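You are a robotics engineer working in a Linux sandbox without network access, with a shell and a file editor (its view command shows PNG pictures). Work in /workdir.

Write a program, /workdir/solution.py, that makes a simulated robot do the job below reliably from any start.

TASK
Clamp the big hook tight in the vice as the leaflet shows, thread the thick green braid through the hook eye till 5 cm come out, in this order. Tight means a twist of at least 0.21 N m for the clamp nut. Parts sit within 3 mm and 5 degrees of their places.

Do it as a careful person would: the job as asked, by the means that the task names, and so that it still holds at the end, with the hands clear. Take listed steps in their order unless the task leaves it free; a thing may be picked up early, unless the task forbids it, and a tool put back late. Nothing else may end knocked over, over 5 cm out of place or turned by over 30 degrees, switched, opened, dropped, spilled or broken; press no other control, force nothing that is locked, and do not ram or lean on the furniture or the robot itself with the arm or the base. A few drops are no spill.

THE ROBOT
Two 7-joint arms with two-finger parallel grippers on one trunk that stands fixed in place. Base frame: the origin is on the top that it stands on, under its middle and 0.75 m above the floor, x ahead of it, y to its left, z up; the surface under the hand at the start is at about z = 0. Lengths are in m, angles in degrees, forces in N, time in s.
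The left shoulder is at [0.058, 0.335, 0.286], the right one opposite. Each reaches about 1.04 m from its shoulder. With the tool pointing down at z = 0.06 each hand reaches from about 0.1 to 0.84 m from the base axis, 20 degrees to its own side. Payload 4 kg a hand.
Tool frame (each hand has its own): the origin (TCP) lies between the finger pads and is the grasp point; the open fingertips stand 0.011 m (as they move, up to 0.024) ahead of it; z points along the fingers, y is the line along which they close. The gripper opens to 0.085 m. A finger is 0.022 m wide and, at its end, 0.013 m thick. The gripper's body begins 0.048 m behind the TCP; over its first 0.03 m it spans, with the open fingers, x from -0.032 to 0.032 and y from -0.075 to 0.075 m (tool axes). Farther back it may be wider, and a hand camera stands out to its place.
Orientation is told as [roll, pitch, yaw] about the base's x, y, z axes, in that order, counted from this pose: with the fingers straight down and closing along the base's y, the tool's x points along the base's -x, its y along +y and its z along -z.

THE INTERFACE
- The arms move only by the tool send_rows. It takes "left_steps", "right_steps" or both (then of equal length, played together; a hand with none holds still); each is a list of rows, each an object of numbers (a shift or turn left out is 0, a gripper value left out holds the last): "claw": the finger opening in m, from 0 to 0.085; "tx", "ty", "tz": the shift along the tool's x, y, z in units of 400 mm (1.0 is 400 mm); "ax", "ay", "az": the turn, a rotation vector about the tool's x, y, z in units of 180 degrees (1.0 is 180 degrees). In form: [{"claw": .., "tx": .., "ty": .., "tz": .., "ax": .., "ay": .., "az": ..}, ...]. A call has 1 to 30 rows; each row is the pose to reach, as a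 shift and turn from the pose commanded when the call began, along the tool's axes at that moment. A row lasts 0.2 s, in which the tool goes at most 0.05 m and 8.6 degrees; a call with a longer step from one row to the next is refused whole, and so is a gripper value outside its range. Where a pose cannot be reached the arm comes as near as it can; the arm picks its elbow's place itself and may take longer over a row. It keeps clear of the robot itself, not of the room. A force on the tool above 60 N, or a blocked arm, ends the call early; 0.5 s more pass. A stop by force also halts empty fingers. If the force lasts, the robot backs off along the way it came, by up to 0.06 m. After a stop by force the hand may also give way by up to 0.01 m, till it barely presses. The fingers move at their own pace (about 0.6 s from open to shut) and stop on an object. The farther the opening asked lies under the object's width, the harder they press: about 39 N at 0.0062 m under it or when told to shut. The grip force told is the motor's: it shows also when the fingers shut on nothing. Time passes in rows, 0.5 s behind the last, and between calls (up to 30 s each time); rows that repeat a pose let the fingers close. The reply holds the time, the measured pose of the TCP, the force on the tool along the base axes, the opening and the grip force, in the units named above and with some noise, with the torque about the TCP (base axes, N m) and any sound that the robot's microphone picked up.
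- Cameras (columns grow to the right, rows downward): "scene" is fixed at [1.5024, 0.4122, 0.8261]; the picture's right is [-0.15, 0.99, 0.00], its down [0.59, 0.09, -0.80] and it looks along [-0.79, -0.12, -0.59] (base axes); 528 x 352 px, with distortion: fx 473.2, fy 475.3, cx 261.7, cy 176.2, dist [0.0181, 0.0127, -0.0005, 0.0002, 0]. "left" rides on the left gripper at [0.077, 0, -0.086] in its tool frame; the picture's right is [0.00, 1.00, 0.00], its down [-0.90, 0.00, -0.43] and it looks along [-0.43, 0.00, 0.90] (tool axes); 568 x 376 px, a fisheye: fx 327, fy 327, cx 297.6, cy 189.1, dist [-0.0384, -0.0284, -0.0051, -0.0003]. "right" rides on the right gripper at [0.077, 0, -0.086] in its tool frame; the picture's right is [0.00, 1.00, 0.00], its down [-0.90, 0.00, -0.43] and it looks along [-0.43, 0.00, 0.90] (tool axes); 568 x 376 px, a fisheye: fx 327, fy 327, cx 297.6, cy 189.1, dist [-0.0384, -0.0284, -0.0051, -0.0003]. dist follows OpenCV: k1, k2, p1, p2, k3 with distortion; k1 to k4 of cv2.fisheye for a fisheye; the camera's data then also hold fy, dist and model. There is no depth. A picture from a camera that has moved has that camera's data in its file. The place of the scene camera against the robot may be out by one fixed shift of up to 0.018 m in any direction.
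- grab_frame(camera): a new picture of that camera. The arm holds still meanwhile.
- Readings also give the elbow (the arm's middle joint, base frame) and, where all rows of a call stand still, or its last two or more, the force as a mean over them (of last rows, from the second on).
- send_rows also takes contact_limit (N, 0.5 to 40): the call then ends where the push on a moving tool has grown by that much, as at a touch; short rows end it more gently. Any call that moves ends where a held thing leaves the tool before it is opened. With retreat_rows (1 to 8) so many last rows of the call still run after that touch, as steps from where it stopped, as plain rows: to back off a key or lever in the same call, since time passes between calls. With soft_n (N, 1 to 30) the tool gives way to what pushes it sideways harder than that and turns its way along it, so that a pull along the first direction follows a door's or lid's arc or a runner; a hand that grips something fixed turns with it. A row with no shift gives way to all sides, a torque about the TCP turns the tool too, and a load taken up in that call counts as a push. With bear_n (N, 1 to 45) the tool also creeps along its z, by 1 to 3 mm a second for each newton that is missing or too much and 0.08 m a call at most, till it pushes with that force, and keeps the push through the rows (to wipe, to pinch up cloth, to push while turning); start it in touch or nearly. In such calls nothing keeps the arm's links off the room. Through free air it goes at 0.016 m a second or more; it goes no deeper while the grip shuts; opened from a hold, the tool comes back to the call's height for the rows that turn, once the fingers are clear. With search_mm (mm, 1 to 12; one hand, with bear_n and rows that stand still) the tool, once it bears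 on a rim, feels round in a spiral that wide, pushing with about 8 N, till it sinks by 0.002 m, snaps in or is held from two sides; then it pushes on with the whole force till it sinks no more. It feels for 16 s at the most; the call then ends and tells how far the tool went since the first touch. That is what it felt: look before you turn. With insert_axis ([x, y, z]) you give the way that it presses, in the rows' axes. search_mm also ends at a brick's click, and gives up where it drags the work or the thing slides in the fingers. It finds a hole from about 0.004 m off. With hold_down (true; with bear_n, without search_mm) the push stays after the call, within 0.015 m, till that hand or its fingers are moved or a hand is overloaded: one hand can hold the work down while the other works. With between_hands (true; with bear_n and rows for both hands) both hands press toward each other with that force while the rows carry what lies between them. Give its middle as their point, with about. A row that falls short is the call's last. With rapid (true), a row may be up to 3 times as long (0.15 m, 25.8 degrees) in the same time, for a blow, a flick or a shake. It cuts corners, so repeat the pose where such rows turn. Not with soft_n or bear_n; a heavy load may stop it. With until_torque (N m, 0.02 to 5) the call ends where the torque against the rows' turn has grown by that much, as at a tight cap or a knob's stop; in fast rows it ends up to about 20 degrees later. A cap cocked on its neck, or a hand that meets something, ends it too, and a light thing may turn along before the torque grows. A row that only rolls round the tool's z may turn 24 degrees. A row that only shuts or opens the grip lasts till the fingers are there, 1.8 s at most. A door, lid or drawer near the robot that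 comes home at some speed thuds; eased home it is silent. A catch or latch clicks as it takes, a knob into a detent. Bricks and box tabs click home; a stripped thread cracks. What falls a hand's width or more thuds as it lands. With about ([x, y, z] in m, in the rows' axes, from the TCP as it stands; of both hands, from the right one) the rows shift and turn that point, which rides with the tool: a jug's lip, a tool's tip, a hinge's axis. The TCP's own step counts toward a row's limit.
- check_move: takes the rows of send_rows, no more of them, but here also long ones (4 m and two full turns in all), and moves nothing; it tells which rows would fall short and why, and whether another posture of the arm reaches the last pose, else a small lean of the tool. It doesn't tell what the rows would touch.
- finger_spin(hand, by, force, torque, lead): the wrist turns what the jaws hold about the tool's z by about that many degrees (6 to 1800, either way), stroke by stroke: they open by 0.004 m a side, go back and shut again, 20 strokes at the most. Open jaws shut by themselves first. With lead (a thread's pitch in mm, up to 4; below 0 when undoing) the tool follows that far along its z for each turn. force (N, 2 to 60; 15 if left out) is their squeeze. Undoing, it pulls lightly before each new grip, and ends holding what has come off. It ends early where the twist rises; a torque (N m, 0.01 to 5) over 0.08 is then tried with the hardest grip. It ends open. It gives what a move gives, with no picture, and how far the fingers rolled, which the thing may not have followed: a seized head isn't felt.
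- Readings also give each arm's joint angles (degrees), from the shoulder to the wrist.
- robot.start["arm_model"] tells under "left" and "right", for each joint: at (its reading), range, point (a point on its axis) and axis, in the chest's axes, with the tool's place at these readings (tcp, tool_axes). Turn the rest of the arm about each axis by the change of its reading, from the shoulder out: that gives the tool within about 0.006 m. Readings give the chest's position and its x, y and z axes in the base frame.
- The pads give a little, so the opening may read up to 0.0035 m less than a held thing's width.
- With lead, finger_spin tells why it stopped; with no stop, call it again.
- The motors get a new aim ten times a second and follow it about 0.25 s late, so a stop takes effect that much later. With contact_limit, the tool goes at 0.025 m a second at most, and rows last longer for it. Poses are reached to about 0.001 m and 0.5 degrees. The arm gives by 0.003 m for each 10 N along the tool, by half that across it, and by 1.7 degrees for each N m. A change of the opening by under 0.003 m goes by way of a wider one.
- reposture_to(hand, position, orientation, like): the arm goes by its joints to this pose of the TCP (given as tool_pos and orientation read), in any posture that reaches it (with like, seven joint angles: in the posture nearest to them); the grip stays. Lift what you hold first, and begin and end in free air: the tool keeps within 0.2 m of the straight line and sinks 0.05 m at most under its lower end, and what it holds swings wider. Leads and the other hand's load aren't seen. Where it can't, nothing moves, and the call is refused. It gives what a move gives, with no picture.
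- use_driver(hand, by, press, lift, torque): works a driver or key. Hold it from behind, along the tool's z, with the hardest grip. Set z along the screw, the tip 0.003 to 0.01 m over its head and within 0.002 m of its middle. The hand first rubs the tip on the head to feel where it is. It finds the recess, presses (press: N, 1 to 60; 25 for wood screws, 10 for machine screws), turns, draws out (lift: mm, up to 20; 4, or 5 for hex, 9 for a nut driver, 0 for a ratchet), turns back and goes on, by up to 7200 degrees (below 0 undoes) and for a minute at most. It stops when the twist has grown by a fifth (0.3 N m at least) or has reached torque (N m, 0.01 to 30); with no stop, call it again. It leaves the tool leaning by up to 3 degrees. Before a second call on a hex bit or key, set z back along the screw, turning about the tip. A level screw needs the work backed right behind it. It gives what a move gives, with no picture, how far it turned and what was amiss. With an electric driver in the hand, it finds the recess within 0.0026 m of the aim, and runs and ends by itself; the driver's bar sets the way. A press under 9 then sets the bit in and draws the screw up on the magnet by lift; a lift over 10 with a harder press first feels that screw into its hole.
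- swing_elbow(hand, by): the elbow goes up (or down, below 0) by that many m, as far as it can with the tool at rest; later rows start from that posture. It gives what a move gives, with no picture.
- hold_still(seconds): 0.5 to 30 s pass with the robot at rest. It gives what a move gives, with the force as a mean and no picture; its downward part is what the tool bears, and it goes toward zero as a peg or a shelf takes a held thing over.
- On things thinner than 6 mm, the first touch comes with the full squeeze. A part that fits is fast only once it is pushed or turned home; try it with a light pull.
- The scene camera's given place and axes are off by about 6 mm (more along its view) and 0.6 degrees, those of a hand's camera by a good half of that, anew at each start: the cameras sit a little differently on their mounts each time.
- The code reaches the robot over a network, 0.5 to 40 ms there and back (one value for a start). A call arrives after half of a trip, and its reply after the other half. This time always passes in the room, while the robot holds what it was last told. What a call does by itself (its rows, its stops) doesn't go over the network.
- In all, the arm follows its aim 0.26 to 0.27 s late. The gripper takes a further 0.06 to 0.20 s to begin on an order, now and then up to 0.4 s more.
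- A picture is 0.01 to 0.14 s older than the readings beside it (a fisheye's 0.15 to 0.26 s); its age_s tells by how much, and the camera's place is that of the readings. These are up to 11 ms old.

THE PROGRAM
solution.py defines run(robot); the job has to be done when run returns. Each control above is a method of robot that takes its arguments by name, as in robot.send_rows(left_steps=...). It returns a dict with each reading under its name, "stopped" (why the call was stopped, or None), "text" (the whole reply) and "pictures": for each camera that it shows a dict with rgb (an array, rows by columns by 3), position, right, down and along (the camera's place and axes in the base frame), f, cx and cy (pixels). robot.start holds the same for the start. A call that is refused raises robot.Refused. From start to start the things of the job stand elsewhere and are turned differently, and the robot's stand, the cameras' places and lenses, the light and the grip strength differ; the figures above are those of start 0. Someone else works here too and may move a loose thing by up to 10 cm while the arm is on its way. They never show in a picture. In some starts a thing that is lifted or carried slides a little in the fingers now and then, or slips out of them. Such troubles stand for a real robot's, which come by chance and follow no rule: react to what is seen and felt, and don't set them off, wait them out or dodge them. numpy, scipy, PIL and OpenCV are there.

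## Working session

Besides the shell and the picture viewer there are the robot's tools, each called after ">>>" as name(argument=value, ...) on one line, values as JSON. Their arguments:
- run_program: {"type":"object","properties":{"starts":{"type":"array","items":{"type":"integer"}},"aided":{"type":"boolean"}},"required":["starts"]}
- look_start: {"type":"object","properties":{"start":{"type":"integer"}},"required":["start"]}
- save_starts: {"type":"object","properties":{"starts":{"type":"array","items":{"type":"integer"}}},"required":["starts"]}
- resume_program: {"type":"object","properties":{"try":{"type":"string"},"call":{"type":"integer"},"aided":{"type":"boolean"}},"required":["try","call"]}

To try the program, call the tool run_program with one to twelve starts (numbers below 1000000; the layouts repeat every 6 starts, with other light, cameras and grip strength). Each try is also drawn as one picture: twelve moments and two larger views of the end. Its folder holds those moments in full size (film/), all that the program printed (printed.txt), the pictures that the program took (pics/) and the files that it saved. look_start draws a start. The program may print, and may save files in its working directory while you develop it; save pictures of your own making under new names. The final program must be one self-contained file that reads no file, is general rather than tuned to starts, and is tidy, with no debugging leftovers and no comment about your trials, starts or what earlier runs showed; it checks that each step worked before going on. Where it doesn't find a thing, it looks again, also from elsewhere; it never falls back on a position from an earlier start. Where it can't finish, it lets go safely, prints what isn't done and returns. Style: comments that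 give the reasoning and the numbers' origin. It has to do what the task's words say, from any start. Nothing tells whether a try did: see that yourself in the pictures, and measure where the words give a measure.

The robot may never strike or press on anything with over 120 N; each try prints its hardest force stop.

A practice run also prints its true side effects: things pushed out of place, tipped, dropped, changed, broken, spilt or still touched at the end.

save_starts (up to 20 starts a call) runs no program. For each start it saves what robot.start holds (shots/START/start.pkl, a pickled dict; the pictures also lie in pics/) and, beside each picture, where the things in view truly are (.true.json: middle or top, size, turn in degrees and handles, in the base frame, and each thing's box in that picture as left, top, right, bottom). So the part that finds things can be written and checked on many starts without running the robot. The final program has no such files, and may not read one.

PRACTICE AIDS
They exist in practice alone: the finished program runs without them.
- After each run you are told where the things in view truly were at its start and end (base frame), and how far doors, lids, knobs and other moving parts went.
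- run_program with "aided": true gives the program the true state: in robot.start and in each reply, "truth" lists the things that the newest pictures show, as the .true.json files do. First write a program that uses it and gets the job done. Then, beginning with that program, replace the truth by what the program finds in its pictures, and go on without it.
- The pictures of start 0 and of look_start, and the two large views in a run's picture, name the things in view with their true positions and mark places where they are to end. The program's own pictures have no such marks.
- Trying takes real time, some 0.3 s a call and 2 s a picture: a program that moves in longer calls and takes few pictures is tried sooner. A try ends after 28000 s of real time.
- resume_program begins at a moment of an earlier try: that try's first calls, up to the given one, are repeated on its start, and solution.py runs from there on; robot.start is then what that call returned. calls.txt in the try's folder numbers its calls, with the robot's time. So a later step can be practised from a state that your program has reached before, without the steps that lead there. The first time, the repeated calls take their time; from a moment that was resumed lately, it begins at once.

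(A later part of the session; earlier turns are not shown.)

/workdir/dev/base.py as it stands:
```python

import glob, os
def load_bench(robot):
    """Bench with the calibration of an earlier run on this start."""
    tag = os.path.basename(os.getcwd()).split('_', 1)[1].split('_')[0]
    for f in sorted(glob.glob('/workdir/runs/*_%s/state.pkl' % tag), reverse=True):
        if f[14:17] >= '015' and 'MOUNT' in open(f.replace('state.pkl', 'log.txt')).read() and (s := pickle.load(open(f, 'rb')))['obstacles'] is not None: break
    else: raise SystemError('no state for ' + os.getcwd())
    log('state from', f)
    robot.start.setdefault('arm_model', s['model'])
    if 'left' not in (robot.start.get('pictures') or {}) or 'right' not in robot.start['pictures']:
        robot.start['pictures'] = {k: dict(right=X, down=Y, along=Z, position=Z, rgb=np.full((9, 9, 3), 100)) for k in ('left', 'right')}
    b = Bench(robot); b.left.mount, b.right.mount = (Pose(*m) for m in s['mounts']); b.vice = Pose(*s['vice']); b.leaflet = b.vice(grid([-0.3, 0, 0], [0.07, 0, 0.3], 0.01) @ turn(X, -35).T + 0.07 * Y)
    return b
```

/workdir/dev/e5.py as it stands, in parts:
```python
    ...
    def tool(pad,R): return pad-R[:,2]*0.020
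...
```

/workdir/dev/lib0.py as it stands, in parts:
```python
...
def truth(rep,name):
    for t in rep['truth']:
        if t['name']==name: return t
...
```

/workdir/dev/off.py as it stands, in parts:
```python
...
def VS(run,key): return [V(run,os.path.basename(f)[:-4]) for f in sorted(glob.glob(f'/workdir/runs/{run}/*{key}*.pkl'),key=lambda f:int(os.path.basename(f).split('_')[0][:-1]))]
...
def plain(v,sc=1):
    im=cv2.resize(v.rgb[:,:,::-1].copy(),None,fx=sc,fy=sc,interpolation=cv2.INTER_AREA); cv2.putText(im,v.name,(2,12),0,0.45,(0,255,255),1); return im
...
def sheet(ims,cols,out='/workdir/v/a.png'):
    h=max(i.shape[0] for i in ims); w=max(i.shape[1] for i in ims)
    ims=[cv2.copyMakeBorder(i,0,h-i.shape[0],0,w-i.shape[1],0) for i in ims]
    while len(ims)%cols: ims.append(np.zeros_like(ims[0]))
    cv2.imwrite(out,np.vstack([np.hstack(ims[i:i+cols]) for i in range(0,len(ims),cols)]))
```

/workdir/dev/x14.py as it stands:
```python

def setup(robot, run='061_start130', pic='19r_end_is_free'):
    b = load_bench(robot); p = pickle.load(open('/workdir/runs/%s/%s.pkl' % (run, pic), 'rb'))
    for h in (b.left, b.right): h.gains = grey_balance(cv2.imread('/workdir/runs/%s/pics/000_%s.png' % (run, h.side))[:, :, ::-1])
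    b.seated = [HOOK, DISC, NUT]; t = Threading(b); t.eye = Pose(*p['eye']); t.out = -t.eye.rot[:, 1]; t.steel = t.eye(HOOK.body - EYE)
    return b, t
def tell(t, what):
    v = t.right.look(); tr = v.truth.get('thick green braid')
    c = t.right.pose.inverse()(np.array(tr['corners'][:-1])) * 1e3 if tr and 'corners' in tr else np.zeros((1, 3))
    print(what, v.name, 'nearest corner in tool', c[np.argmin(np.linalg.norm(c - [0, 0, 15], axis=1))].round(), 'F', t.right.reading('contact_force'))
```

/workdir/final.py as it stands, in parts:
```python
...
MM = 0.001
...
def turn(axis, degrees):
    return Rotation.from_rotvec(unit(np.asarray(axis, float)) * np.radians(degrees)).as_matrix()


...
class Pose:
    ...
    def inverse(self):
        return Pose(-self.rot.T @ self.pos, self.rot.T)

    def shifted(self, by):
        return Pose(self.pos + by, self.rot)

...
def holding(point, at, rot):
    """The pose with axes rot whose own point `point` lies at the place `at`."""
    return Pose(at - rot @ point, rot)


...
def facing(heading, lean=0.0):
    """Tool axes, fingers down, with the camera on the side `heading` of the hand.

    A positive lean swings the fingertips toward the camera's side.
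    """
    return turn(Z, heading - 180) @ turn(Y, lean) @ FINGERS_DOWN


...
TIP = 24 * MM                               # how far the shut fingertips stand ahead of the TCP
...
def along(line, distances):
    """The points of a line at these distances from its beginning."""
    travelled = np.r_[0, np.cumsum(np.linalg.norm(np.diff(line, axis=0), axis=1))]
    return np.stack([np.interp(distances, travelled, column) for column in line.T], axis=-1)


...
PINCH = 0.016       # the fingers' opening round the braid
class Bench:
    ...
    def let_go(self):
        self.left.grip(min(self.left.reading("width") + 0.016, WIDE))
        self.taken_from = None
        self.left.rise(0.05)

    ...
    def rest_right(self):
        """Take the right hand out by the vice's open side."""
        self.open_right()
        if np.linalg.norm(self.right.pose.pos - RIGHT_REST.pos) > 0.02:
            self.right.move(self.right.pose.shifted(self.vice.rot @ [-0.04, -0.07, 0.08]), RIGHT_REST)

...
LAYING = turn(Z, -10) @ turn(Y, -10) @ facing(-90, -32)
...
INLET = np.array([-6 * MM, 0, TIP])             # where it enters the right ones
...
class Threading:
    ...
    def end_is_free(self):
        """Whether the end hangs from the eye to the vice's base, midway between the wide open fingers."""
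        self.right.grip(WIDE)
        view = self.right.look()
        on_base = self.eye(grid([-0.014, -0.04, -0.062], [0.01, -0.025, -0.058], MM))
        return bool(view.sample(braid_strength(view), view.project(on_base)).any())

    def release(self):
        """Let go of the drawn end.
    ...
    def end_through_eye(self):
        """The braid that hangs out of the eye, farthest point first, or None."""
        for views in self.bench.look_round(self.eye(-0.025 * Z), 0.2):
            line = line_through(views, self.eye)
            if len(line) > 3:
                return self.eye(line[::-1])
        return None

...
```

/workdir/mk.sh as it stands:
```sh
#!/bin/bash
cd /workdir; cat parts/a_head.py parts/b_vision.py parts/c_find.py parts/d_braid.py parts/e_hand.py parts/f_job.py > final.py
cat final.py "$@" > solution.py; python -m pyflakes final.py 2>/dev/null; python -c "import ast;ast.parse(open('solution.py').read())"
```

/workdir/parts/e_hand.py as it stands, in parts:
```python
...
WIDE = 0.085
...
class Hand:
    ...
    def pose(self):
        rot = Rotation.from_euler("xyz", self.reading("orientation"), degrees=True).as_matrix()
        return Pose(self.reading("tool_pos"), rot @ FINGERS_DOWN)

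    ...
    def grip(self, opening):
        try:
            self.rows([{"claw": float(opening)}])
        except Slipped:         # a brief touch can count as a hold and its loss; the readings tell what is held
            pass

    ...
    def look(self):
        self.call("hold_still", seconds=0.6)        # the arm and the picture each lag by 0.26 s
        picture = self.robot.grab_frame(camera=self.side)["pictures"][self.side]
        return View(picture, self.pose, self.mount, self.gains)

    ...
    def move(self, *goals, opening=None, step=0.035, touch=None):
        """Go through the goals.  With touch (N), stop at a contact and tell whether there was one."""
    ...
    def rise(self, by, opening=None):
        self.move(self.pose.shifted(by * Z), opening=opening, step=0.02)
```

>>> run_program(starts=[128,129,131,133,134,135], aided=true)

```text
start 128: the program ran to its end; ended at 238 s after 166 calls; force stops 0; side effects: none; picture: runs/065_start128/film.png
truly, at the start (base frame, m): big hook middle [0.674, 0.281, 0.023], turned 45.0 degrees; clamp disc middle [0.755, 0.362, 0.015], turned 45.0 degrees; clamp nut middle [0.805, 0.412, 0.019], turned 45.0 degrees; thick green braid middle [0.64, 0.39, 0.012]; hook eye top [0.719, 0.299, 0.023], turned 45.0 degrees; rubber stamp middle [0.431, 0.629, 0.039], turned 135.0 degrees; lid middle [0.279, 0.633, 0.059], turned 45.0 degrees; batch card middle [0.527, 0.647, 0.0], turned 45.0 degrees; ink pad middle [0.453, 0.742, 0.008], turned 45.0 degrees; vice leaflet middle [0.241, 0.162, 0.133], turned 46.0 degrees; rig tub middle [0.279, 0.633, 0.03], turned 45.0 degrees; kitchen scale middle [0.417, 0.445, 0.009], turned 45.0 degrees; batch card middle [0.601, 0.566, 0.0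], turned 49.0 degrees; kitchen scale tare button middle [0.517, 0.423, 0.019], slid to -0.0 (shut 0.0, open 0.002); ink pad lid middle [0.401, 0.794, 0.016], turned to 180.0 degrees (shut 0.0, open 180.0); tying vice middle [0.495, 0.177, 0.053], turned 45.0 degrees
truly, at the end (base frame, m): big hook middle [0.493, 0.174, 0.078], turned 45.0 degrees; clamp disc middle [0.471, 0.152, 0.086], turned 42.0 degrees; clamp nut middle [0.805, 0.412, 0.019], turned 45.0 degrees; thick green braid middle [0.57, 0.277, 0.023]; hook eye top [0.538, 0.192, 0.078], turned 45.0 degrees; tying vice middle [0.495, 0.177, 0.053], turned 45.0 degrees; vice parts board middle [0.688, 0.373, 0.011], turned 45.0 degrees; kitchen scale tare button middle [0.517, 0.423, 0.019], slid to -0.0 (shut 0.0, open 0.002); vice leaflet middle [0.241, 0.162, 0.133], turned 46.0 degrees; kitchen scale middle [0.417, 0.445, 0.009], turned 45.0 degrees; batch card middle [0.601, 0.566, 0.0], turned 49.0 degrees
truly, parts that move: kitchen scale tare button slides from 0 (shut) to 2 (open) mm: -0 at the start, -0 to -0 on the way, -0 at the end; ink pad lid turns from 0 (shut) to 180 (open) degrees: 180 at the start, 180 to 180 on the way, 180 at the end; hook box lid turns from 0 (shut) to 160 (open) degrees: -0 at the start, -0 to -0 on the way, -0 at the end
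Traceback (most recent call last):
  File "solution.py", line 1690, in run
    try: _run(robot)
         ~~~~^^^^^^^
  File "solution.py", line 1722, in _run
    R.move(tool.shifted(0.015 * t.out), tool, opening=0.02, step=0.015); R.grip(0)
    ~~~~~~^^^^^^^^^^^^^^^^^^^^^^^^^^^^^^^^^^^^^^^^^^^^^^^^^^^^^^^^^^^^^
  File "solution.py", line 894, in move
    raise Trouble(f"the {self.side} hand falls short")
<run_path>.Trouble: the right hand falls short

start 129: the program ran to its end; ended at 267 s after 179 calls; force stops 0; side effects: none; picture: runs/065_start129/film.png
truly, at the start (base frame, m): big hook middle [0.659, 0.254, 0.023], turned 44.0 degrees; clamp disc middle [0.742, 0.334, 0.015], turned 44.0 degrees; clamp nut middle [0.792, 0.383, 0.019], turned 44.0 degrees; thick green braid middle [0.627, 0.364, 0.012]; hook eye top [0.704, 0.272, 0.023], turned 44.0 degrees; vice leaflet middle [0.222, 0.18, 0.133], turned 40.0 degrees; kitchen scale middle [0.417, 0.445, 0.009], turned 45.0 degrees; tying vice middle [0.495, 0.177, 0.053], turned 45.0 degrees; kitchen scale tare button middle [0.517, 0.424, 0.019], slid to -0.0 (shut 0.0, open 0.002); lid middle [0.279, 0.633, 0.059], turned 45.0 degrees; rubber stamp middle [0.431, 0.629, 0.039], turned 135.0 degrees; rig tub middle [0.279, 0.633, 0.03], turned 45.0 degrees; batch card middle [0.527, 0.647, 0.0], turned 45.0 degrees; batch card middle [0.601, 0.566, 0.0], turned 49.0 degrees; hook box lid middle [0.124, 0.51, 0.029], turned to -0.0 degrees (shut 0.0, open 160.0); hook box middle [0.124, 0.51, 0.013], turned 69.0 degrees
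truly, at the end (base frame, m): big hook middle [0.493, 0.175, 0.078], turned 44.0 degrees; clamp disc middle [0.47, 0.151, 0.086], turned 42.0 degrees; clamp nut middle [0.792, 0.383, 0.019], turned 44.0 degrees; thick green braid middle [0.567, 0.272, 0.023]; hook eye top [0.538, 0.192, 0.078], turned 44.0 degrees; tying vice middle [0.495, 0.177, 0.053], turned 45.0 degrees; vice parts board middle [0.675, 0.346, 0.011], turned 44.0 degrees; kitchen scale tare button middle [0.517, 0.424, 0.019], slid to -0.0 (shut 0.0, open 0.002); kitchen scale middle [0.417, 0.445, 0.009], turned 45.0 degrees; vice leaflet middle [0.222, 0.18, 0.133], turned 40.0 degrees; batch card middle [0.601, 0.566, 0.0], turned 49.0 degrees
truly, parts that move: kitchen scale tare button slides from 0 (shut) to 2 (open) mm: -0 at the start, -0 to -0 on the way, -0 at the end; hook box lid turns from 0 (shut) to 160 (open) degrees: -0 at the start, -0 to -0 on the way, -0 at the end; ink pad lid turns from 0 (shut) to 180 (open) degrees: 180 at the start, 180 to 180 on the way, 180 at the end
Traceback (most recent call last):
  File "solution.py", line 1690, in run
    try: _run(robot)
         ~~~~^^^^^^^
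  File "solution.py", line 1722, in _run
    R.move(tool.shifted(0.015 * t.out), tool, opening=0.02, step=0.015); R.grip(0)
    ~~~~~~^^^^^^^^^^^^^^^^^^^^^^^^^^^^^^^^^^^^^^^^^^^^^^^^^^^^^^^^^^^^^
  File "solution.py", line 894, in move
    raise Trouble(f"the {self.side} hand falls short")
<run_path>.Trouble: the right hand falls short

start 131: the program ran to its end; ended at 316 s after 227 calls; force stops 0; side effects: none; picture: runs/065_start131/film.png
truly, at the start (base frame, m): big hook middle [0.677, 0.264, 0.023], turned 43.0 degrees; clamp disc middle [0.761, 0.344, 0.015], turned 43.0 degrees; clamp nut middle [0.812, 0.392, 0.019], turned 43.0 degrees; thick green braid middle [0.646, 0.374, 0.012]; hook eye top [0.723, 0.281, 0.023], turned 43.0 degrees; vice leaflet middle [0.23, 0.176, 0.133], turned 48.0 degrees; kitchen scale middle [0.417, 0.445, 0.009], turned 45.0 degrees; kitchen scale tare button middle [0.517, 0.423, 0.019], slid to -0.0 (shut 0.0, open 0.002); tying vice middle [0.495, 0.177, 0.053], turned 45.0 degrees; rubber stamp middle [0.431, 0.629, 0.039], turned 135.0 degrees; lid middle [0.279, 0.633, 0.059], turned 45.0 degrees; batch card middle [0.601, 0.566, 0.0], turned 49.0 degrees; rig tub middle [0.279, 0.633, 0.03], turned 45.0 degrees; batch card middle [0.527, 0.647, 0.0], turned 45.0 degrees; vice parts board middle [0.694, 0.356, 0.011], turned 43.0 degrees; ink pad middle [0.453, 0.742, 0.008], turned 45.0 degrees
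truly, at the end (base frame, m): big hook middle [0.492, 0.174, 0.078], turned 45.0 degrees; clamp disc middle [0.471, 0.152, 0.086], turned 83.0 degrees; clamp nut middle [0.812, 0.392, 0.019], turned 43.0 degrees; thick green braid middle [0.574, 0.274, 0.023]; hook eye top [0.538, 0.192, 0.078], turned 45.0 degrees; tying vice middle [0.495, 0.177, 0.053], turned 45.0 degrees; vice parts board middle [0.694, 0.356, 0.011], turned 43.0 degrees; kitchen scale tare button middle [0.517, 0.423, 0.019], slid to -0.0 (shut 0.0, open 0.002); vice leaflet middle [0.23, 0.176, 0.133], turned 48.0 degrees; kitchen scale middle [0.417, 0.445, 0.009], turned 45.0 degrees; batch card middle [0.601, 0.566, 0.0], turned 49.0 degrees
truly, parts that move: kitchen scale tare button slides from 0 (shut) to 2 (open) mm: -0 at the start, -0 to -0 on the way, -0 at the end; ink pad lid turns from 0 (shut) to 180 (open) degrees: 180 at the start, 180 to 180 on the way, 180 at the end
The clamp disc slipped out of the fingers.
Traceback (most recent call last):
  File "solution.py", line 1690, in run
    try: _run(robot)
         ~~~~^^^^^^^
  File "solution.py", line 1722, in _run
    R.move(tool.shifted(0.015 * t.out), tool, opening=0.02, step=0.015); R.grip(0)
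    ~~~~~~^^^^^^^^^^^^^^^^^^^^^^^^^^^^^^^^^^^^^^^^^^^^^^^^^^^^^^^^^^^^^
  File "solution.py", line 894, in move
    raise Trouble(f"the {self.side} hand falls short")
<run_path>.Trouble: the right hand falls short

start 133: the program ran to its end; ended at 249 s after 171 calls; force stops 0; side effects: none; picture: runs/065_start133/film.png
truly, at the start (base frame, m): big hook middle [0.67, 0.288, 0.023], turned 44.0 degrees; clamp disc middle [0.752, 0.368, 0.015], turned 44.0 degrees; clamp nut middle [0.803, 0.417, 0.019], turned 44.0 degrees; thick green braid middle [0.637, 0.397, 0.012]; hook eye top [0.715, 0.305, 0.023], turned 44.0 degrees; kitchen scale middle [0.417, 0.445, 0.009], turned 45.0 degrees; kitchen scale tare button middle [0.517, 0.423, 0.019], slid to -0.0 (shut 0.0, open 0.002); vice leaflet middle [0.227, 0.182, 0.133], turned 38.0 degrees; rubber stamp middle [0.431, 0.629, 0.039], turned 135.0 degrees; tying vice middle [0.495, 0.177, 0.053], turned 45.0 degrees; lid middle [0.279, 0.633, 0.059], turned 45.0 degrees; rig tub middle [0.279, 0.633, 0.03], turned 45.0 degrees; batch card middle [0.601, 0.566, 0.0], turned 49.0 degrees; batch card middle [0.527, 0.647, 0.0], turned 45.0 degrees; vice parts board middle [0.685, 0.38, 0.011], turned 44.0 degrees; ink pad middle [0.453, 0.742, 0.008], turned 45.0 degrees
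truly, at the end (base frame, m): big hook middle [0.492, 0.174, 0.078], turned 45.0 degrees; clamp disc middle [0.47, 0.151, 0.086], turned 34.0 degrees; clamp nut middle [0.802, 0.417, 0.019], turned 44.0 degrees; thick green braid middle [0.568, 0.28, 0.024]; hook eye top [0.537, 0.192, 0.078], turned 45.0 degrees; tying vice middle [0.495, 0.177, 0.053], turned 45.0 degrees; vice parts board middle [0.685, 0.38, 0.011], turned 44.0 degrees; kitchen scale tare button middle [0.517, 0.423, 0.019], slid to -0.0 (shut 0.0, open 0.002); vice leaflet middle [0.227, 0.182, 0.133], turned 38.0 degrees; kitchen scale middle [0.417, 0.445, 0.009], turned 45.0 degrees; batch card middle [0.601, 0.566, 0.0], turned 49.0 degrees
truly, parts that move: kitchen scale tare button slides from 0 (shut) to 2 (open) mm: -0 at the start, -0 to -0 on the way, -0 at the end; hook box lid turns from 0 (shut) to 160 (open) degrees: -0 at the start, -0 to -0 on the way, -0 at the end; ink pad lid turns from 0 (shut) to 180 (open) degrees: 180 at the start, 180 to 180 on the way, 180 at the end
Traceback (most recent call last):
  File "solution.py", line 1690, in run
    try: _run(robot)
         ~~~~^^^^^^^
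  File "solution.py", line 1722, in _run
    R.move(tool.shifted(0.015 * t.out), tool, opening=0.02, step=0.015); R.grip(0)
    ~~~~~~^^^^^^^^^^^^^^^^^^^^^^^^^^^^^^^^^^^^^^^^^^^^^^^^^^^^^^^^^^^^^
  File "solution.py", line 894, in move
    raise Trouble(f"the {self.side} hand falls short")
<run_path>.Trouble: the right hand falls short

start 134: the program ran to its end; ended at 302 s after 211 calls; force stops 0; side effects: none; picture: runs/065_start134/film.png
truly, at the start (base frame, m): big hook middle [0.674, 0.281, 0.023], turned 45.0 degrees; clamp disc middle [0.755, 0.362, 0.015], turned 45.0 degrees; clamp nut middle [0.805, 0.412, 0.019], turned 45.0 degrees; thick green braid middle [0.64, 0.39, 0.012]; hook eye top [0.719, 0.299, 0.023], turned 45.0 degrees; vice leaflet middle [0.241, 0.162, 0.133], turned 46.0 degrees; kitchen scale middle [0.417, 0.445, 0.009], turned 45.0 degrees; rubber stamp middle [0.431, 0.629, 0.039], turned 135.0 degrees; lid middle [0.279, 0.633, 0.059], turned 45.0 degrees; kitchen scale tare button middle [0.517, 0.423, 0.019], slid to -0.0 (shut 0.0, open 0.002); tying vice middle [0.495, 0.177, 0.053], turned 45.0 degrees; batch card middle [0.527, 0.647, 0.0], turned 45.0 degrees; batch card middle [0.601, 0.566, 0.0], turned 49.0 degrees; ink pad middle [0.453, 0.742, 0.008], turned 45.0 degrees; hook box lid middle [0.124, 0.51, 0.029], turned to -0.0 degrees (shut 0.0, open 160.0); ink pad lid middle [0.401, 0.794, 0.016], turned to 180.0 degrees (shut 0.0, open 180.0)
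truly, at the end (base frame, m): big hook middle [0.493, 0.174, 0.078], turned 45.0 degrees; clamp disc middle [0.471, 0.152, 0.086], turned 80.0 degrees; clamp nut middle [0.805, 0.412, 0.019], turned 45.0 degrees; thick green braid middle [0.571, 0.279, 0.024]; hook eye top [0.538, 0.193, 0.078], turned 45.0 degrees; tying vice middle [0.495, 0.177, 0.053], turned 45.0 degrees; vice parts board middle [0.688, 0.373, 0.011], turned 45.0 degrees; kitchen scale tare button middle [0.517, 0.423, 0.019], slid to -0.0 (shut 0.0, open 0.002); vice leaflet middle [0.241, 0.162, 0.133], turned 46.0 degrees; kitchen scale middle [0.417, 0.445, 0.009], turned 45.0 degrees; batch card middle [0.601, 0.566, 0.0], turned 49.0 degrees
truly, parts that move: kitchen scale tare button slides from 0 (shut) to 2 (open) mm: -0 at the start, -0 to -0 on the way, -0 at the end; hook box lid turns from 0 (shut) to 160 (open) degrees: -0 at the start, -0 to -0 on the way, -0 at the end; ink pad lid turns from 0 (shut) to 180 (open) degrees: 180 at the start, 180 to 180 on the way, 180 at the end
The clamp disc slipped out of the fingers.
Traceback (most recent call last):
  File "solution.py", line 1690, in run
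    try: _run(robot)
         ~~~~^^^^^^^
  File "solution.py", line 1722, in _run
    R.move(tool.shifted(0.015 * t.out), tool, opening=0.02, step=0.015); R.grip(0)
    ~~~~~~^^^^^^^^^^^^^^^^^^^^^^^^^^^^^^^^^^^^^^^^^^^^^^^^^^^^^^^^^^^^^
  File "solution.py", line 894, in move
    raise Trouble(f"the {self.side} hand falls short")
<run_path>.Trouble: the right hand falls short

start 135: the program ran to its end; ended at 236 s after 164 calls; force stops 0; side effects: none; picture: runs/065_start135/film.png
truly, at the start (base frame, m): big hook middle [0.659, 0.254, 0.023], turned 44.0 degrees; clamp disc middle [0.742, 0.334, 0.015], turned 44.0 degrees; clamp nut middle [0.792, 0.383, 0.019], turned 44.0 degrees; thick green braid middle [0.627, 0.364, 0.012]; hook eye top [0.704, 0.272, 0.023], turned 44.0 degrees; rubber stamp middle [0.431, 0.629, 0.039], turned 135.0 degrees; lid middle [0.279, 0.633, 0.059], turned 45.0 degrees; kitchen scale middle [0.417, 0.445, 0.009], turned 45.0 degrees; kitchen scale tare button middle [0.517, 0.423, 0.019], slid to -0.0 (shut 0.0, open 0.002); batch card middle [0.527, 0.647, 0.0], turned 45.0 degrees; vice leaflet middle [0.222, 0.18, 0.133], turned 40.0 degrees; batch card middle [0.601, 0.566, 0.0], turned 49.0 degrees; ink pad middle [0.453, 0.742, 0.008], turned 45.0 degrees; tying vice middle [0.495, 0.177, 0.053], turned 45.0 degrees; ink pad lid middle [0.401, 0.794, 0.016], turned to 180.0 degrees (shut 0.0, open 180.0); hook box lid middle [0.124, 0.51, 0.029], turned to -0.0 degrees (shut 0.0, open 160.0)
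truly, at the end (base frame, m): big hook middle [0.493, 0.175, 0.078], turned 46.0 degrees; clamp disc middle [0.471, 0.152, 0.086], turned 44.0 degrees; clamp nut middle [0.792, 0.383, 0.019], turned 44.0 degrees; thick green braid middle [0.567, 0.273, 0.023]; hook eye top [0.538, 0.194, 0.078], turned 46.0 degrees; tying vice middle [0.495, 0.177, 0.053], turned 45.0 degrees; vice parts board middle [0.675, 0.346, 0.011], turned 44.0 degrees; kitchen scale tare button middle [0.517, 0.423, 0.019], slid to -0.0 (shut 0.0, open 0.002); kitchen scale middle [0.417, 0.445, 0.009], turned 45.0 degrees; vice leaflet middle [0.222, 0.18, 0.133], turned 40.0 degrees; batch card middle [0.601, 0.566, 0.0], turned 49.0 degrees
truly, parts that move: kitchen scale tare button slides from 0 (shut) to 2 (open) mm: -0 at the start, -0 to -0 on the way, -0 at the end; ink pad lid turns from 0 (shut) to 180 (open) degrees: 180 at the start, 180 to 180 on the way, 180 at the end; hook box lid turns from 0 (shut) to 160 (open) degrees: -0 at the start, -0 to -0 on the way, -0 at the end
Traceback (most recent call last):
  File "solution.py", line 1690, in run
    try: _run(robot)
         ~~~~^^^^^^^
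  File "solution.py", line 1722, in _run
    R.move(tool.shifted(0.015 * t.out), tool, opening=0.02, step=0.015); R.grip(0)
    ~~~~~~^^^^^^^^^^^^^^^^^^^^^^^^^^^^^^^^^^^^^^^^^^^^^^^^^^^^^^^^^^^^^
  File "solution.py", line 894, in move
    raise Trouble(f"the {self.side} hand falls short")
<run_path>.Trouble: the right hand falls short
```

```bash
cd /workdir && ls runs/065_start128/*.pkl | tail -4; tail -3 runs/065_start128/calls.txt; cat > dev/x15.py <<'E'
def _run(robot):
    b, t = setup(robot, '065_start128', os.path.basename(glob.glob('/workdir/runs/065_start128/*r_end_is_free.pkl')[0])[:-4]); R = b.right
    post = holding(INLET, t.eye(0.96 * 0.074 * turn(X, 53) @ -Y), t.eye.rot @ LAYING).shifted(b.vice.rot @ [-0.005, -0.03, 0.005])
    rng = np.random.default_rng(); corner = np.array([-11 * MM, 0, TIP])
    rot, rock = (t.eye.rot @ turn(Z, -10) @ turn(Y, -20) @ facing(-90, a) for a in (-52, -66))
    def far():
        v = R.look(); tr = v.truth.get('thick green braid'); far.name = v.name
        return t.eye.inverse()(np.array(tr['corners']))[:, 1].min() * 1e3 if tr and 'corners' in tr else 0
    ys = []
    for i in range(24):
        if i % 6 == 0:
            R.grip(WIDE); b.rest_right(); line = t.end_through_eye()[::-1]; b.left.rise(0.08); R.move(post.shifted(0.08 * t.out + 0.1 * Z), post)
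        at = along(line, rng.uniform(0.022, 0.032)) - rng.uniform(1.5, 4) * MM * t.out; tool = holding(corner, at, rot)
        R.move(tool.shifted(0.015 * t.out), tool, opening=0.02, step=0.015); R.grip(0); miss = np.linalg.norm(R.pose.pos - tool.pos) * 1e3
        try: R.move(holding(corner, at + 0.006 * t.out, rock), tool, step=0.003)
        except Slipped: pass
        R.grip(PINCH); R.move(post, step=0.015); y = far(); ys.append('%.0f(%.0f)' % (y, miss))
        if y < -70:
            print('clings at', i, far.name, y); v = t.end_is_free; print('seen free', v()); t.end_is_free = lambda: False
            t.release(); b.let_go(); end = t.end_through_eye()
            print('after', None if end is None else t.eye.inverse()(end[0]) * 1e3); break
    print(*ys)
E
./mk.sh dev/hooks.py dev/base.py dev/x14.py dev/x15.py
```

```text
runs/065_start128/28l_end_through_eye.pkl
runs/065_start128/29l_end_through_eye.pkl
runs/065_start128/30l_end_through_eye.pkl
runs/065_start128/state.pkl
164 235.5 s send_rows
165 237.3 s send_rows
166 238.3 s send_rows
```

>>> resume_program(try="065_start128", call=165, aided=true)

```text
start 128: the program ran to its end; ended at 314 s after 48 calls; force stops 0; side effects: none; picture: runs/066_start128/film.png
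truly, at the start (base frame, m): big hook middle [0.674, 0.281, 0.023], turned 45.0 degrees; clamp disc middle [0.755, 0.362, 0.015], turned 45.0 degrees; clamp nut middle [0.805, 0.412, 0.019], turned 45.0 degrees; thick green braid middle [0.64, 0.39, 0.012]; hook eye top [0.719, 0.299, 0.023], turned 45.0 degrees; rubber stamp middle [0.431, 0.629, 0.039], turned 135.0 degrees; lid middle [0.279, 0.633, 0.059], turned 45.0 degrees; batch card middle [0.527, 0.647, 0.0], turned 45.0 degrees; ink pad middle [0.453, 0.742, 0.008], turned 45.0 degrees; vice leaflet middle [0.241, 0.162, 0.133], turned 46.0 degrees; rig tub middle [0.279, 0.633, 0.03], turned 45.0 degrees; kitchen scale middle [0.417, 0.445, 0.009], turned 45.0 degrees; batch card middle [0.601, 0.566, 0.0], turned 49.0 degrees; kitchen scale tare button middle [0.517, 0.423, 0.019], slid to -0.0 (shut 0.0, open 0.002); ink pad lid middle [0.401, 0.794, 0.016], turned to 180.0 degrees (shut 0.0, open 180.0); tying vice middle [0.495, 0.177, 0.053], turned 45.0 degrees
truly, at the end (base frame, m): big hook middle [0.493, 0.174, 0.078], turned 45.0 degrees; clamp disc middle [0.47, 0.152, 0.086], turned 42.0 degrees; clamp nut middle [0.805, 0.412, 0.019], turned 45.0 degrees; thick green braid middle [0.562, 0.232, 0.02]; hook eye top [0.538, 0.192, 0.078], turned 45.0 degrees; tying vice middle [0.495, 0.177, 0.053], turned 45.0 degrees; vice parts board middle [0.688, 0.373, 0.011], turned 45.0 degrees; kitchen scale tare button middle [0.517, 0.423, 0.019], slid to -0.0 (shut 0.0, open 0.002); vice leaflet middle [0.241, 0.162, 0.133], turned 46.0 degrees; kitchen scale middle [0.417, 0.445, 0.009], turned 45.0 degrees; batch card middle [0.601, 0.566, 0.0], turned 49.0 degrees
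truly, parts that move: kitchen scale tare button slides from 0 (shut) to 2 (open) mm: -0 at the start, -0 to -0 on the way, -0 at the end; ink pad lid turns from 0 (shut) to 180 (open) degrees: 180 at the start, 180 to 180 on the way, 180 at the end; hook box lid turns from 0 (shut) to 160 (open) degrees: -0 at the start, -0 to -0 on the way, -0 at the end
clings at 0 04r_? -71.38665493469377
seen free True
after [  3.69 -57.1  -79.39]
-71(3)
```

```bash
cd /workdir && cat > dev/t74.py <<'E'
exec(open('/workdir/dev/off.py').read())
r=sys.argv[1]
z=lambda v:cv2.resize(plain(v)[176:,130:430],None,fx=1.4,fy=1.4,interpolation=cv2.INTER_CUBIC)
ims=[z(VS(r,'r_[?]')[-1]),z(VS(r,'r_end_is_free')[-1]),plain(VS(r,'end_through_eye')[-1],0.74)]
sheet(ims,3)
E
python dev/t74.py 066_start128; grep "pic" runs/066_start128/log.txt | cut -c1-130; awk '/STEP end_is_free/{f=1} f&&n<14{print;n++}' runs/066_start128/log.txt | sed 's/ q \[[^]]*\]//;s/ T \[[^]]*\]//' | cut -c1-150 | tail -11
```

```text
 pic 01l_end_through_eye #6 [[220, 102, -69], [-3, -8, -12], [0, -35, -74]]
 pic 02l_end_through_eye #9 [[220, 102, -69], [-3, -8, -12], [0, -35, -74]]
 pic 03l_end_through_eye #12 [[220, 102, -69], [-3, -8, -12], [0, -35, -74]]
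 pic 04r_? #22 [[177, 89, -69], [0, -4, -5], [2, -71, -50]]
 pic 05r_end_is_free #25 [[166, 84, -69], [-6, -24, -57], [31, -81, -78]]
 pic 06l_end_through_eye #42 [[160, 82, -69], [-8, -25, -58], [31, -81, -78]]
 pic 07l_end_through_eye #45 [[160, 82, -69], [-8, -25, -58], [31, -81, -78]]
 pic 08l_end_through_eye #48 [[160, 82, -69], [-8, -25, -58], [31, -81, -78]]
  #27 release l send_r 282.4 [ 90.08  15.09 118.1 ] [ 10.7  19.6 138.8] F [-0.4 -0.4 -0.4] w 0.0239 0.0  
  #28 release l send_r 283.2 [ 88.6  15.3 118.1] [ 10.7  19.6 138.3] F [ 0.4  0.9 -0.1] w 0.0239 0.1  
  #29 release l send_r 283.9 [ 88.38  15.37 116.7 ] [ 10.8  19.5 138.8] F [ 0.3 -0.2  0.6] w 0.0239 0.1  
  #30 release l send_r 284.7 [ 89.02  15.02 118.  ] [ 10.4  20.  138.2] F [ 0.2 -0.5 -0.6] w 0.0239 0.1  
  #31 release l send_r 287.1 [82.25  1.57 80.1 ] [ 10.8  19.5 138.7] F [0.3 0.2 0.6] w 0.0239 0.1  
  #32 release l send_r 288.1 [82.25  1.57 80.  ] [ 10.8  19.5 138.7] F [-1.2  0.1  0.4] w 0.0 32.2  
  #33 release r send_r 290.9 [  66.22 -139.51   43.4 ] [-11.4 -31.3 131. ] F [ 0.2 -0.3  0.9] w 0.0854 0.1  
STEP open_right  -> None #33
  #34 rest_right r send_r 295.5 [-236.17 -226.99  272.7 ] [  -5.3    7.5 -107.5] F [-0.1  0.  -0.2] w 0.0854 0.0  
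  #35 rest_right r send_r 297.4 [-334.45 -233.47  329.9 ] [  0.2  -0.2 -60.1] F [ 0.4 -0.6 -0.4] w 0.0854 0.0  
STEP rest_right  -> None #35
```

View /workdir/v/a.png

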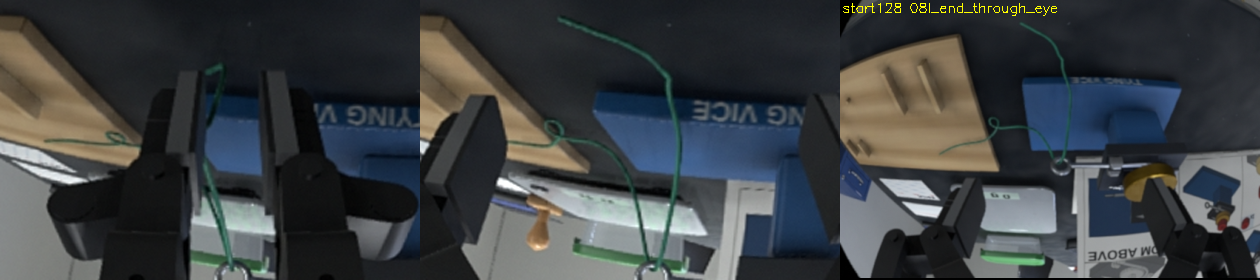

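```bash
cd /workdir && python - <<'E'
p='dev/x15.py'; s=open(p).read()
a=s.index("        R.grip(PINCH); R.move(post")
s=s[:a]+'''        R.grip(PINCH); R.move(post, step=0.015); free = t.end_is_free()
        tr = STATE['truth'].get('thick green braid'); c = t.eye.inverse()(np.array(tr['corners'])) * 1e3 if tr and 'corners' in tr else np.zeros((1, 3))
        ys.append('%.0f' % c[:, 1].min())
        if not free:
            print('clings at', i, STATE['n']); t.end_is_free = lambda: False
            t.release(); b.let_go(); end = t.end_through_eye()
            print('after', None if end is None else t.eye.inverse()(end[0]) * 1e3); break
        if c[:, 1].min() < -130: break
    print(*ys)
'''
open(p,'w').write(s)
E
./mk.sh dev/hooks.py dev/base.py dev/x14.py dev/x15.py
```

```text
(no output)
```

>>> resume_program(try="065_start128", call=165, aided=true)

```text
start 128: the program ran to its end; ended at 334 s after 61 calls; force stops 0; side effects: none; picture: runs/067_start128/film.png
truly, at the start (base frame, m): big hook middle [0.674, 0.281, 0.023], turned 45.0 degrees; clamp disc middle [0.755, 0.362, 0.015], turned 45.0 degrees; clamp nut middle [0.805, 0.412, 0.019], turned 45.0 degrees; thick green braid middle [0.64, 0.39, 0.012]; hook eye top [0.719, 0.299, 0.023], turned 45.0 degrees; rubber stamp middle [0.431, 0.629, 0.039], turned 135.0 degrees; lid middle [0.279, 0.633, 0.059], turned 45.0 degrees; batch card middle [0.527, 0.647, 0.0], turned 45.0 degrees; ink pad middle [0.453, 0.742, 0.008], turned 45.0 degrees; vice leaflet middle [0.241, 0.162, 0.133], turned 46.0 degrees; rig tub middle [0.279, 0.633, 0.03], turned 45.0 degrees; kitchen scale middle [0.417, 0.445, 0.009], turned 45.0 degrees; batch card middle [0.601, 0.566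, 0.0], turned 49.0 degrees; kitchen scale tare button middle [0.517, 0.423, 0.019], slid to -0.0 (shut 0.0, open 0.002); ink pad lid middle [0.401, 0.794, 0.016], turned to 180.0 degrees (shut 0.0, open 180.0); tying vice middle [0.495, 0.177, 0.053], turned 45.0 degrees
truly, at the end (base frame, m): big hook middle [0.493, 0.174, 0.078], turned 45.0 degrees; clamp disc middle [0.47, 0.152, 0.086], turned 42.0 degrees; clamp nut middle [0.805, 0.412, 0.019], turned 45.0 degrees; thick green braid middle [0.569, 0.275, 0.023]; hook eye top [0.538, 0.192, 0.078], turned 45.0 degrees; tying vice middle [0.495, 0.177, 0.053], turned 45.0 degrees; vice parts board middle [0.688, 0.373, 0.011], turned 45.0 degrees; kitchen scale tare button middle [0.517, 0.423, 0.019], slid to -0.0 (shut 0.0, open 0.002); vice leaflet middle [0.241, 0.162, 0.133], turned 46.0 degrees; kitchen scale middle [0.417, 0.445, 0.009], turned 45.0 degrees; batch card middle [0.601, 0.566, 0.0], turned 49.0 degrees
truly, parts that move: kitchen scale tare button slides from 0 (shut) to 2 (open) mm: -0 at the start, -0 to -0 on the way, -0 at the end; ink pad lid turns from 0 (shut) to 180 (open) degrees: 180 at the start, 180 to 180 on the way, 180 at the end
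clings at 2 6
after [ -5.9  -11.66 -63.93]
-13 -13 -16
```

>>> resume_program(try="065_start128", call=165, aided=true)

```text
start 128: the program ran to its end; ended at 353 s after 76 calls; force stops 0; side effects: none; picture: runs/068_start128/film.png
truly, at the start (base frame, m): big hook middle [0.674, 0.281, 0.023], turned 45.0 degrees; clamp disc middle [0.755, 0.362, 0.015], turned 45.0 degrees; clamp nut middle [0.805, 0.412, 0.019], turned 45.0 degrees; thick green braid middle [0.64, 0.39, 0.012]; hook eye top [0.719, 0.299, 0.023], turned 45.0 degrees; rubber stamp middle [0.431, 0.629, 0.039], turned 135.0 degrees; lid middle [0.279, 0.633, 0.059], turned 45.0 degrees; batch card middle [0.527, 0.647, 0.0], turned 45.0 degrees; ink pad middle [0.453, 0.742, 0.008], turned 45.0 degrees; vice leaflet middle [0.241, 0.162, 0.133], turned 46.0 degrees; rig tub middle [0.279, 0.633, 0.03], turned 45.0 degrees; kitchen scale middle [0.417, 0.445, 0.009], turned 45.0 degrees; batch card middle [0.601, 0.566, 0.0], turned 49.0 degrees; kitchen scale tare button middle [0.517, 0.423, 0.019], slid to -0.0 (shut 0.0, open 0.002); ink pad lid middle [0.401, 0.794, 0.016], turned to 180.0 degrees (shut 0.0, open 180.0); tying vice middle [0.495, 0.177, 0.053], turned 45.0 degrees
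truly, at the end (base frame, m): big hook middle [0.493, 0.174, 0.078], turned 45.0 degrees; clamp disc middle [0.47, 0.152, 0.086], turned 42.0 degrees; clamp nut middle [0.805, 0.412, 0.019], turned 45.0 degrees; thick green braid middle [0.563, 0.229, 0.02]; hook eye top [0.538, 0.193, 0.078], turned 45.0 degrees; tying vice middle [0.495, 0.177, 0.053], turned 45.0 degrees; vice parts board middle [0.688, 0.373, 0.011], turned 45.0 degrees; kitchen scale tare button middle [0.517, 0.423, 0.019], slid to -0.0 (shut 0.0, open 0.002); vice leaflet middle [0.241, 0.162, 0.133], turned 46.0 degrees; kitchen scale middle [0.417, 0.445, 0.009], turned 45.0 degrees; batch card middle [0.601, 0.566, 0.0], turned 49.0 degrees
truly, parts that move: kitchen scale tare button slides from 0 (shut) to 2 (open) mm: -0 at the start, -0 to -0 on the way, -0 at the end; ink pad lid turns from 0 (shut) to 180 (open) degrees: 180 at the start, 180 to 180 on the way, 180 at the end
clings at 4 8
after [ -1.42 -57.62 -79.07]
-35 -35 -36 -36 -85
```

>>> resume_program(try="065_start128", call=165, aided=true)

```text
start 128: the program ran to its end; ended at 311 s after 44 calls; force stops 0; side effects: none; picture: runs/069_start128/film.png
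truly, at the start (base frame, m): big hook middle [0.674, 0.281, 0.023], turned 45.0 degrees; clamp disc middle [0.755, 0.362, 0.015], turned 45.0 degrees; clamp nut middle [0.805, 0.412, 0.019], turned 45.0 degrees; thick green braid middle [0.64, 0.39, 0.012]; hook eye top [0.719, 0.299, 0.023], turned 45.0 degrees; rubber stamp middle [0.431, 0.629, 0.039], turned 135.0 degrees; lid middle [0.279, 0.633, 0.059], turned 45.0 degrees; batch card middle [0.527, 0.647, 0.0], turned 45.0 degrees; ink pad middle [0.453, 0.742, 0.008], turned 45.0 degrees; vice leaflet middle [0.241, 0.162, 0.133], turned 46.0 degrees; rig tub middle [0.279, 0.633, 0.03], turned 45.0 degrees; kitchen scale middle [0.417, 0.445, 0.009], turned 45.0 degrees; batch card middle [0.601, 0.566, 0.0], turned 49.0 degrees; kitchen scale tare button middle [0.517, 0.423, 0.019], slid to -0.0 (shut 0.0, open 0.002); ink pad lid middle [0.401, 0.794, 0.016], turned to 180.0 degrees (shut 0.0, open 180.0); tying vice middle [0.495, 0.177, 0.053], turned 45.0 degrees
truly, at the end (base frame, m): big hook middle [0.493, 0.174, 0.078], turned 45.0 degrees; clamp disc middle [0.47, 0.152, 0.086], turned 42.0 degrees; clamp nut middle [0.805, 0.412, 0.019], turned 45.0 degrees; thick green braid middle [0.562, 0.224, 0.02]; hook eye top [0.538, 0.192, 0.078], turned 45.0 degrees; tying vice middle [0.495, 0.177, 0.053], turned 45.0 degrees; vice parts board middle [0.688, 0.373, 0.011], turned 45.0 degrees; kitchen scale tare button middle [0.517, 0.423, 0.019], slid to -0.0 (shut 0.0, open 0.002); vice leaflet middle [0.241, 0.162, 0.133], turned 46.0 degrees; kitchen scale middle [0.417, 0.445, 0.009], turned 45.0 degrees; batch card middle [0.601, 0.566, 0.0], turned 49.0 degrees
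truly, parts that move: kitchen scale tare button slides from 0 (shut) to 2 (open) mm: -0 at the start, -0 to -0 on the way, -0 at the end; ink pad lid turns from 0 (shut) to 180 (open) degrees: 180 at the start, 180 to 180 on the way, 180 at the end
clings at 0 4
after [-24.9  -50.34 -80.03]
-79
```

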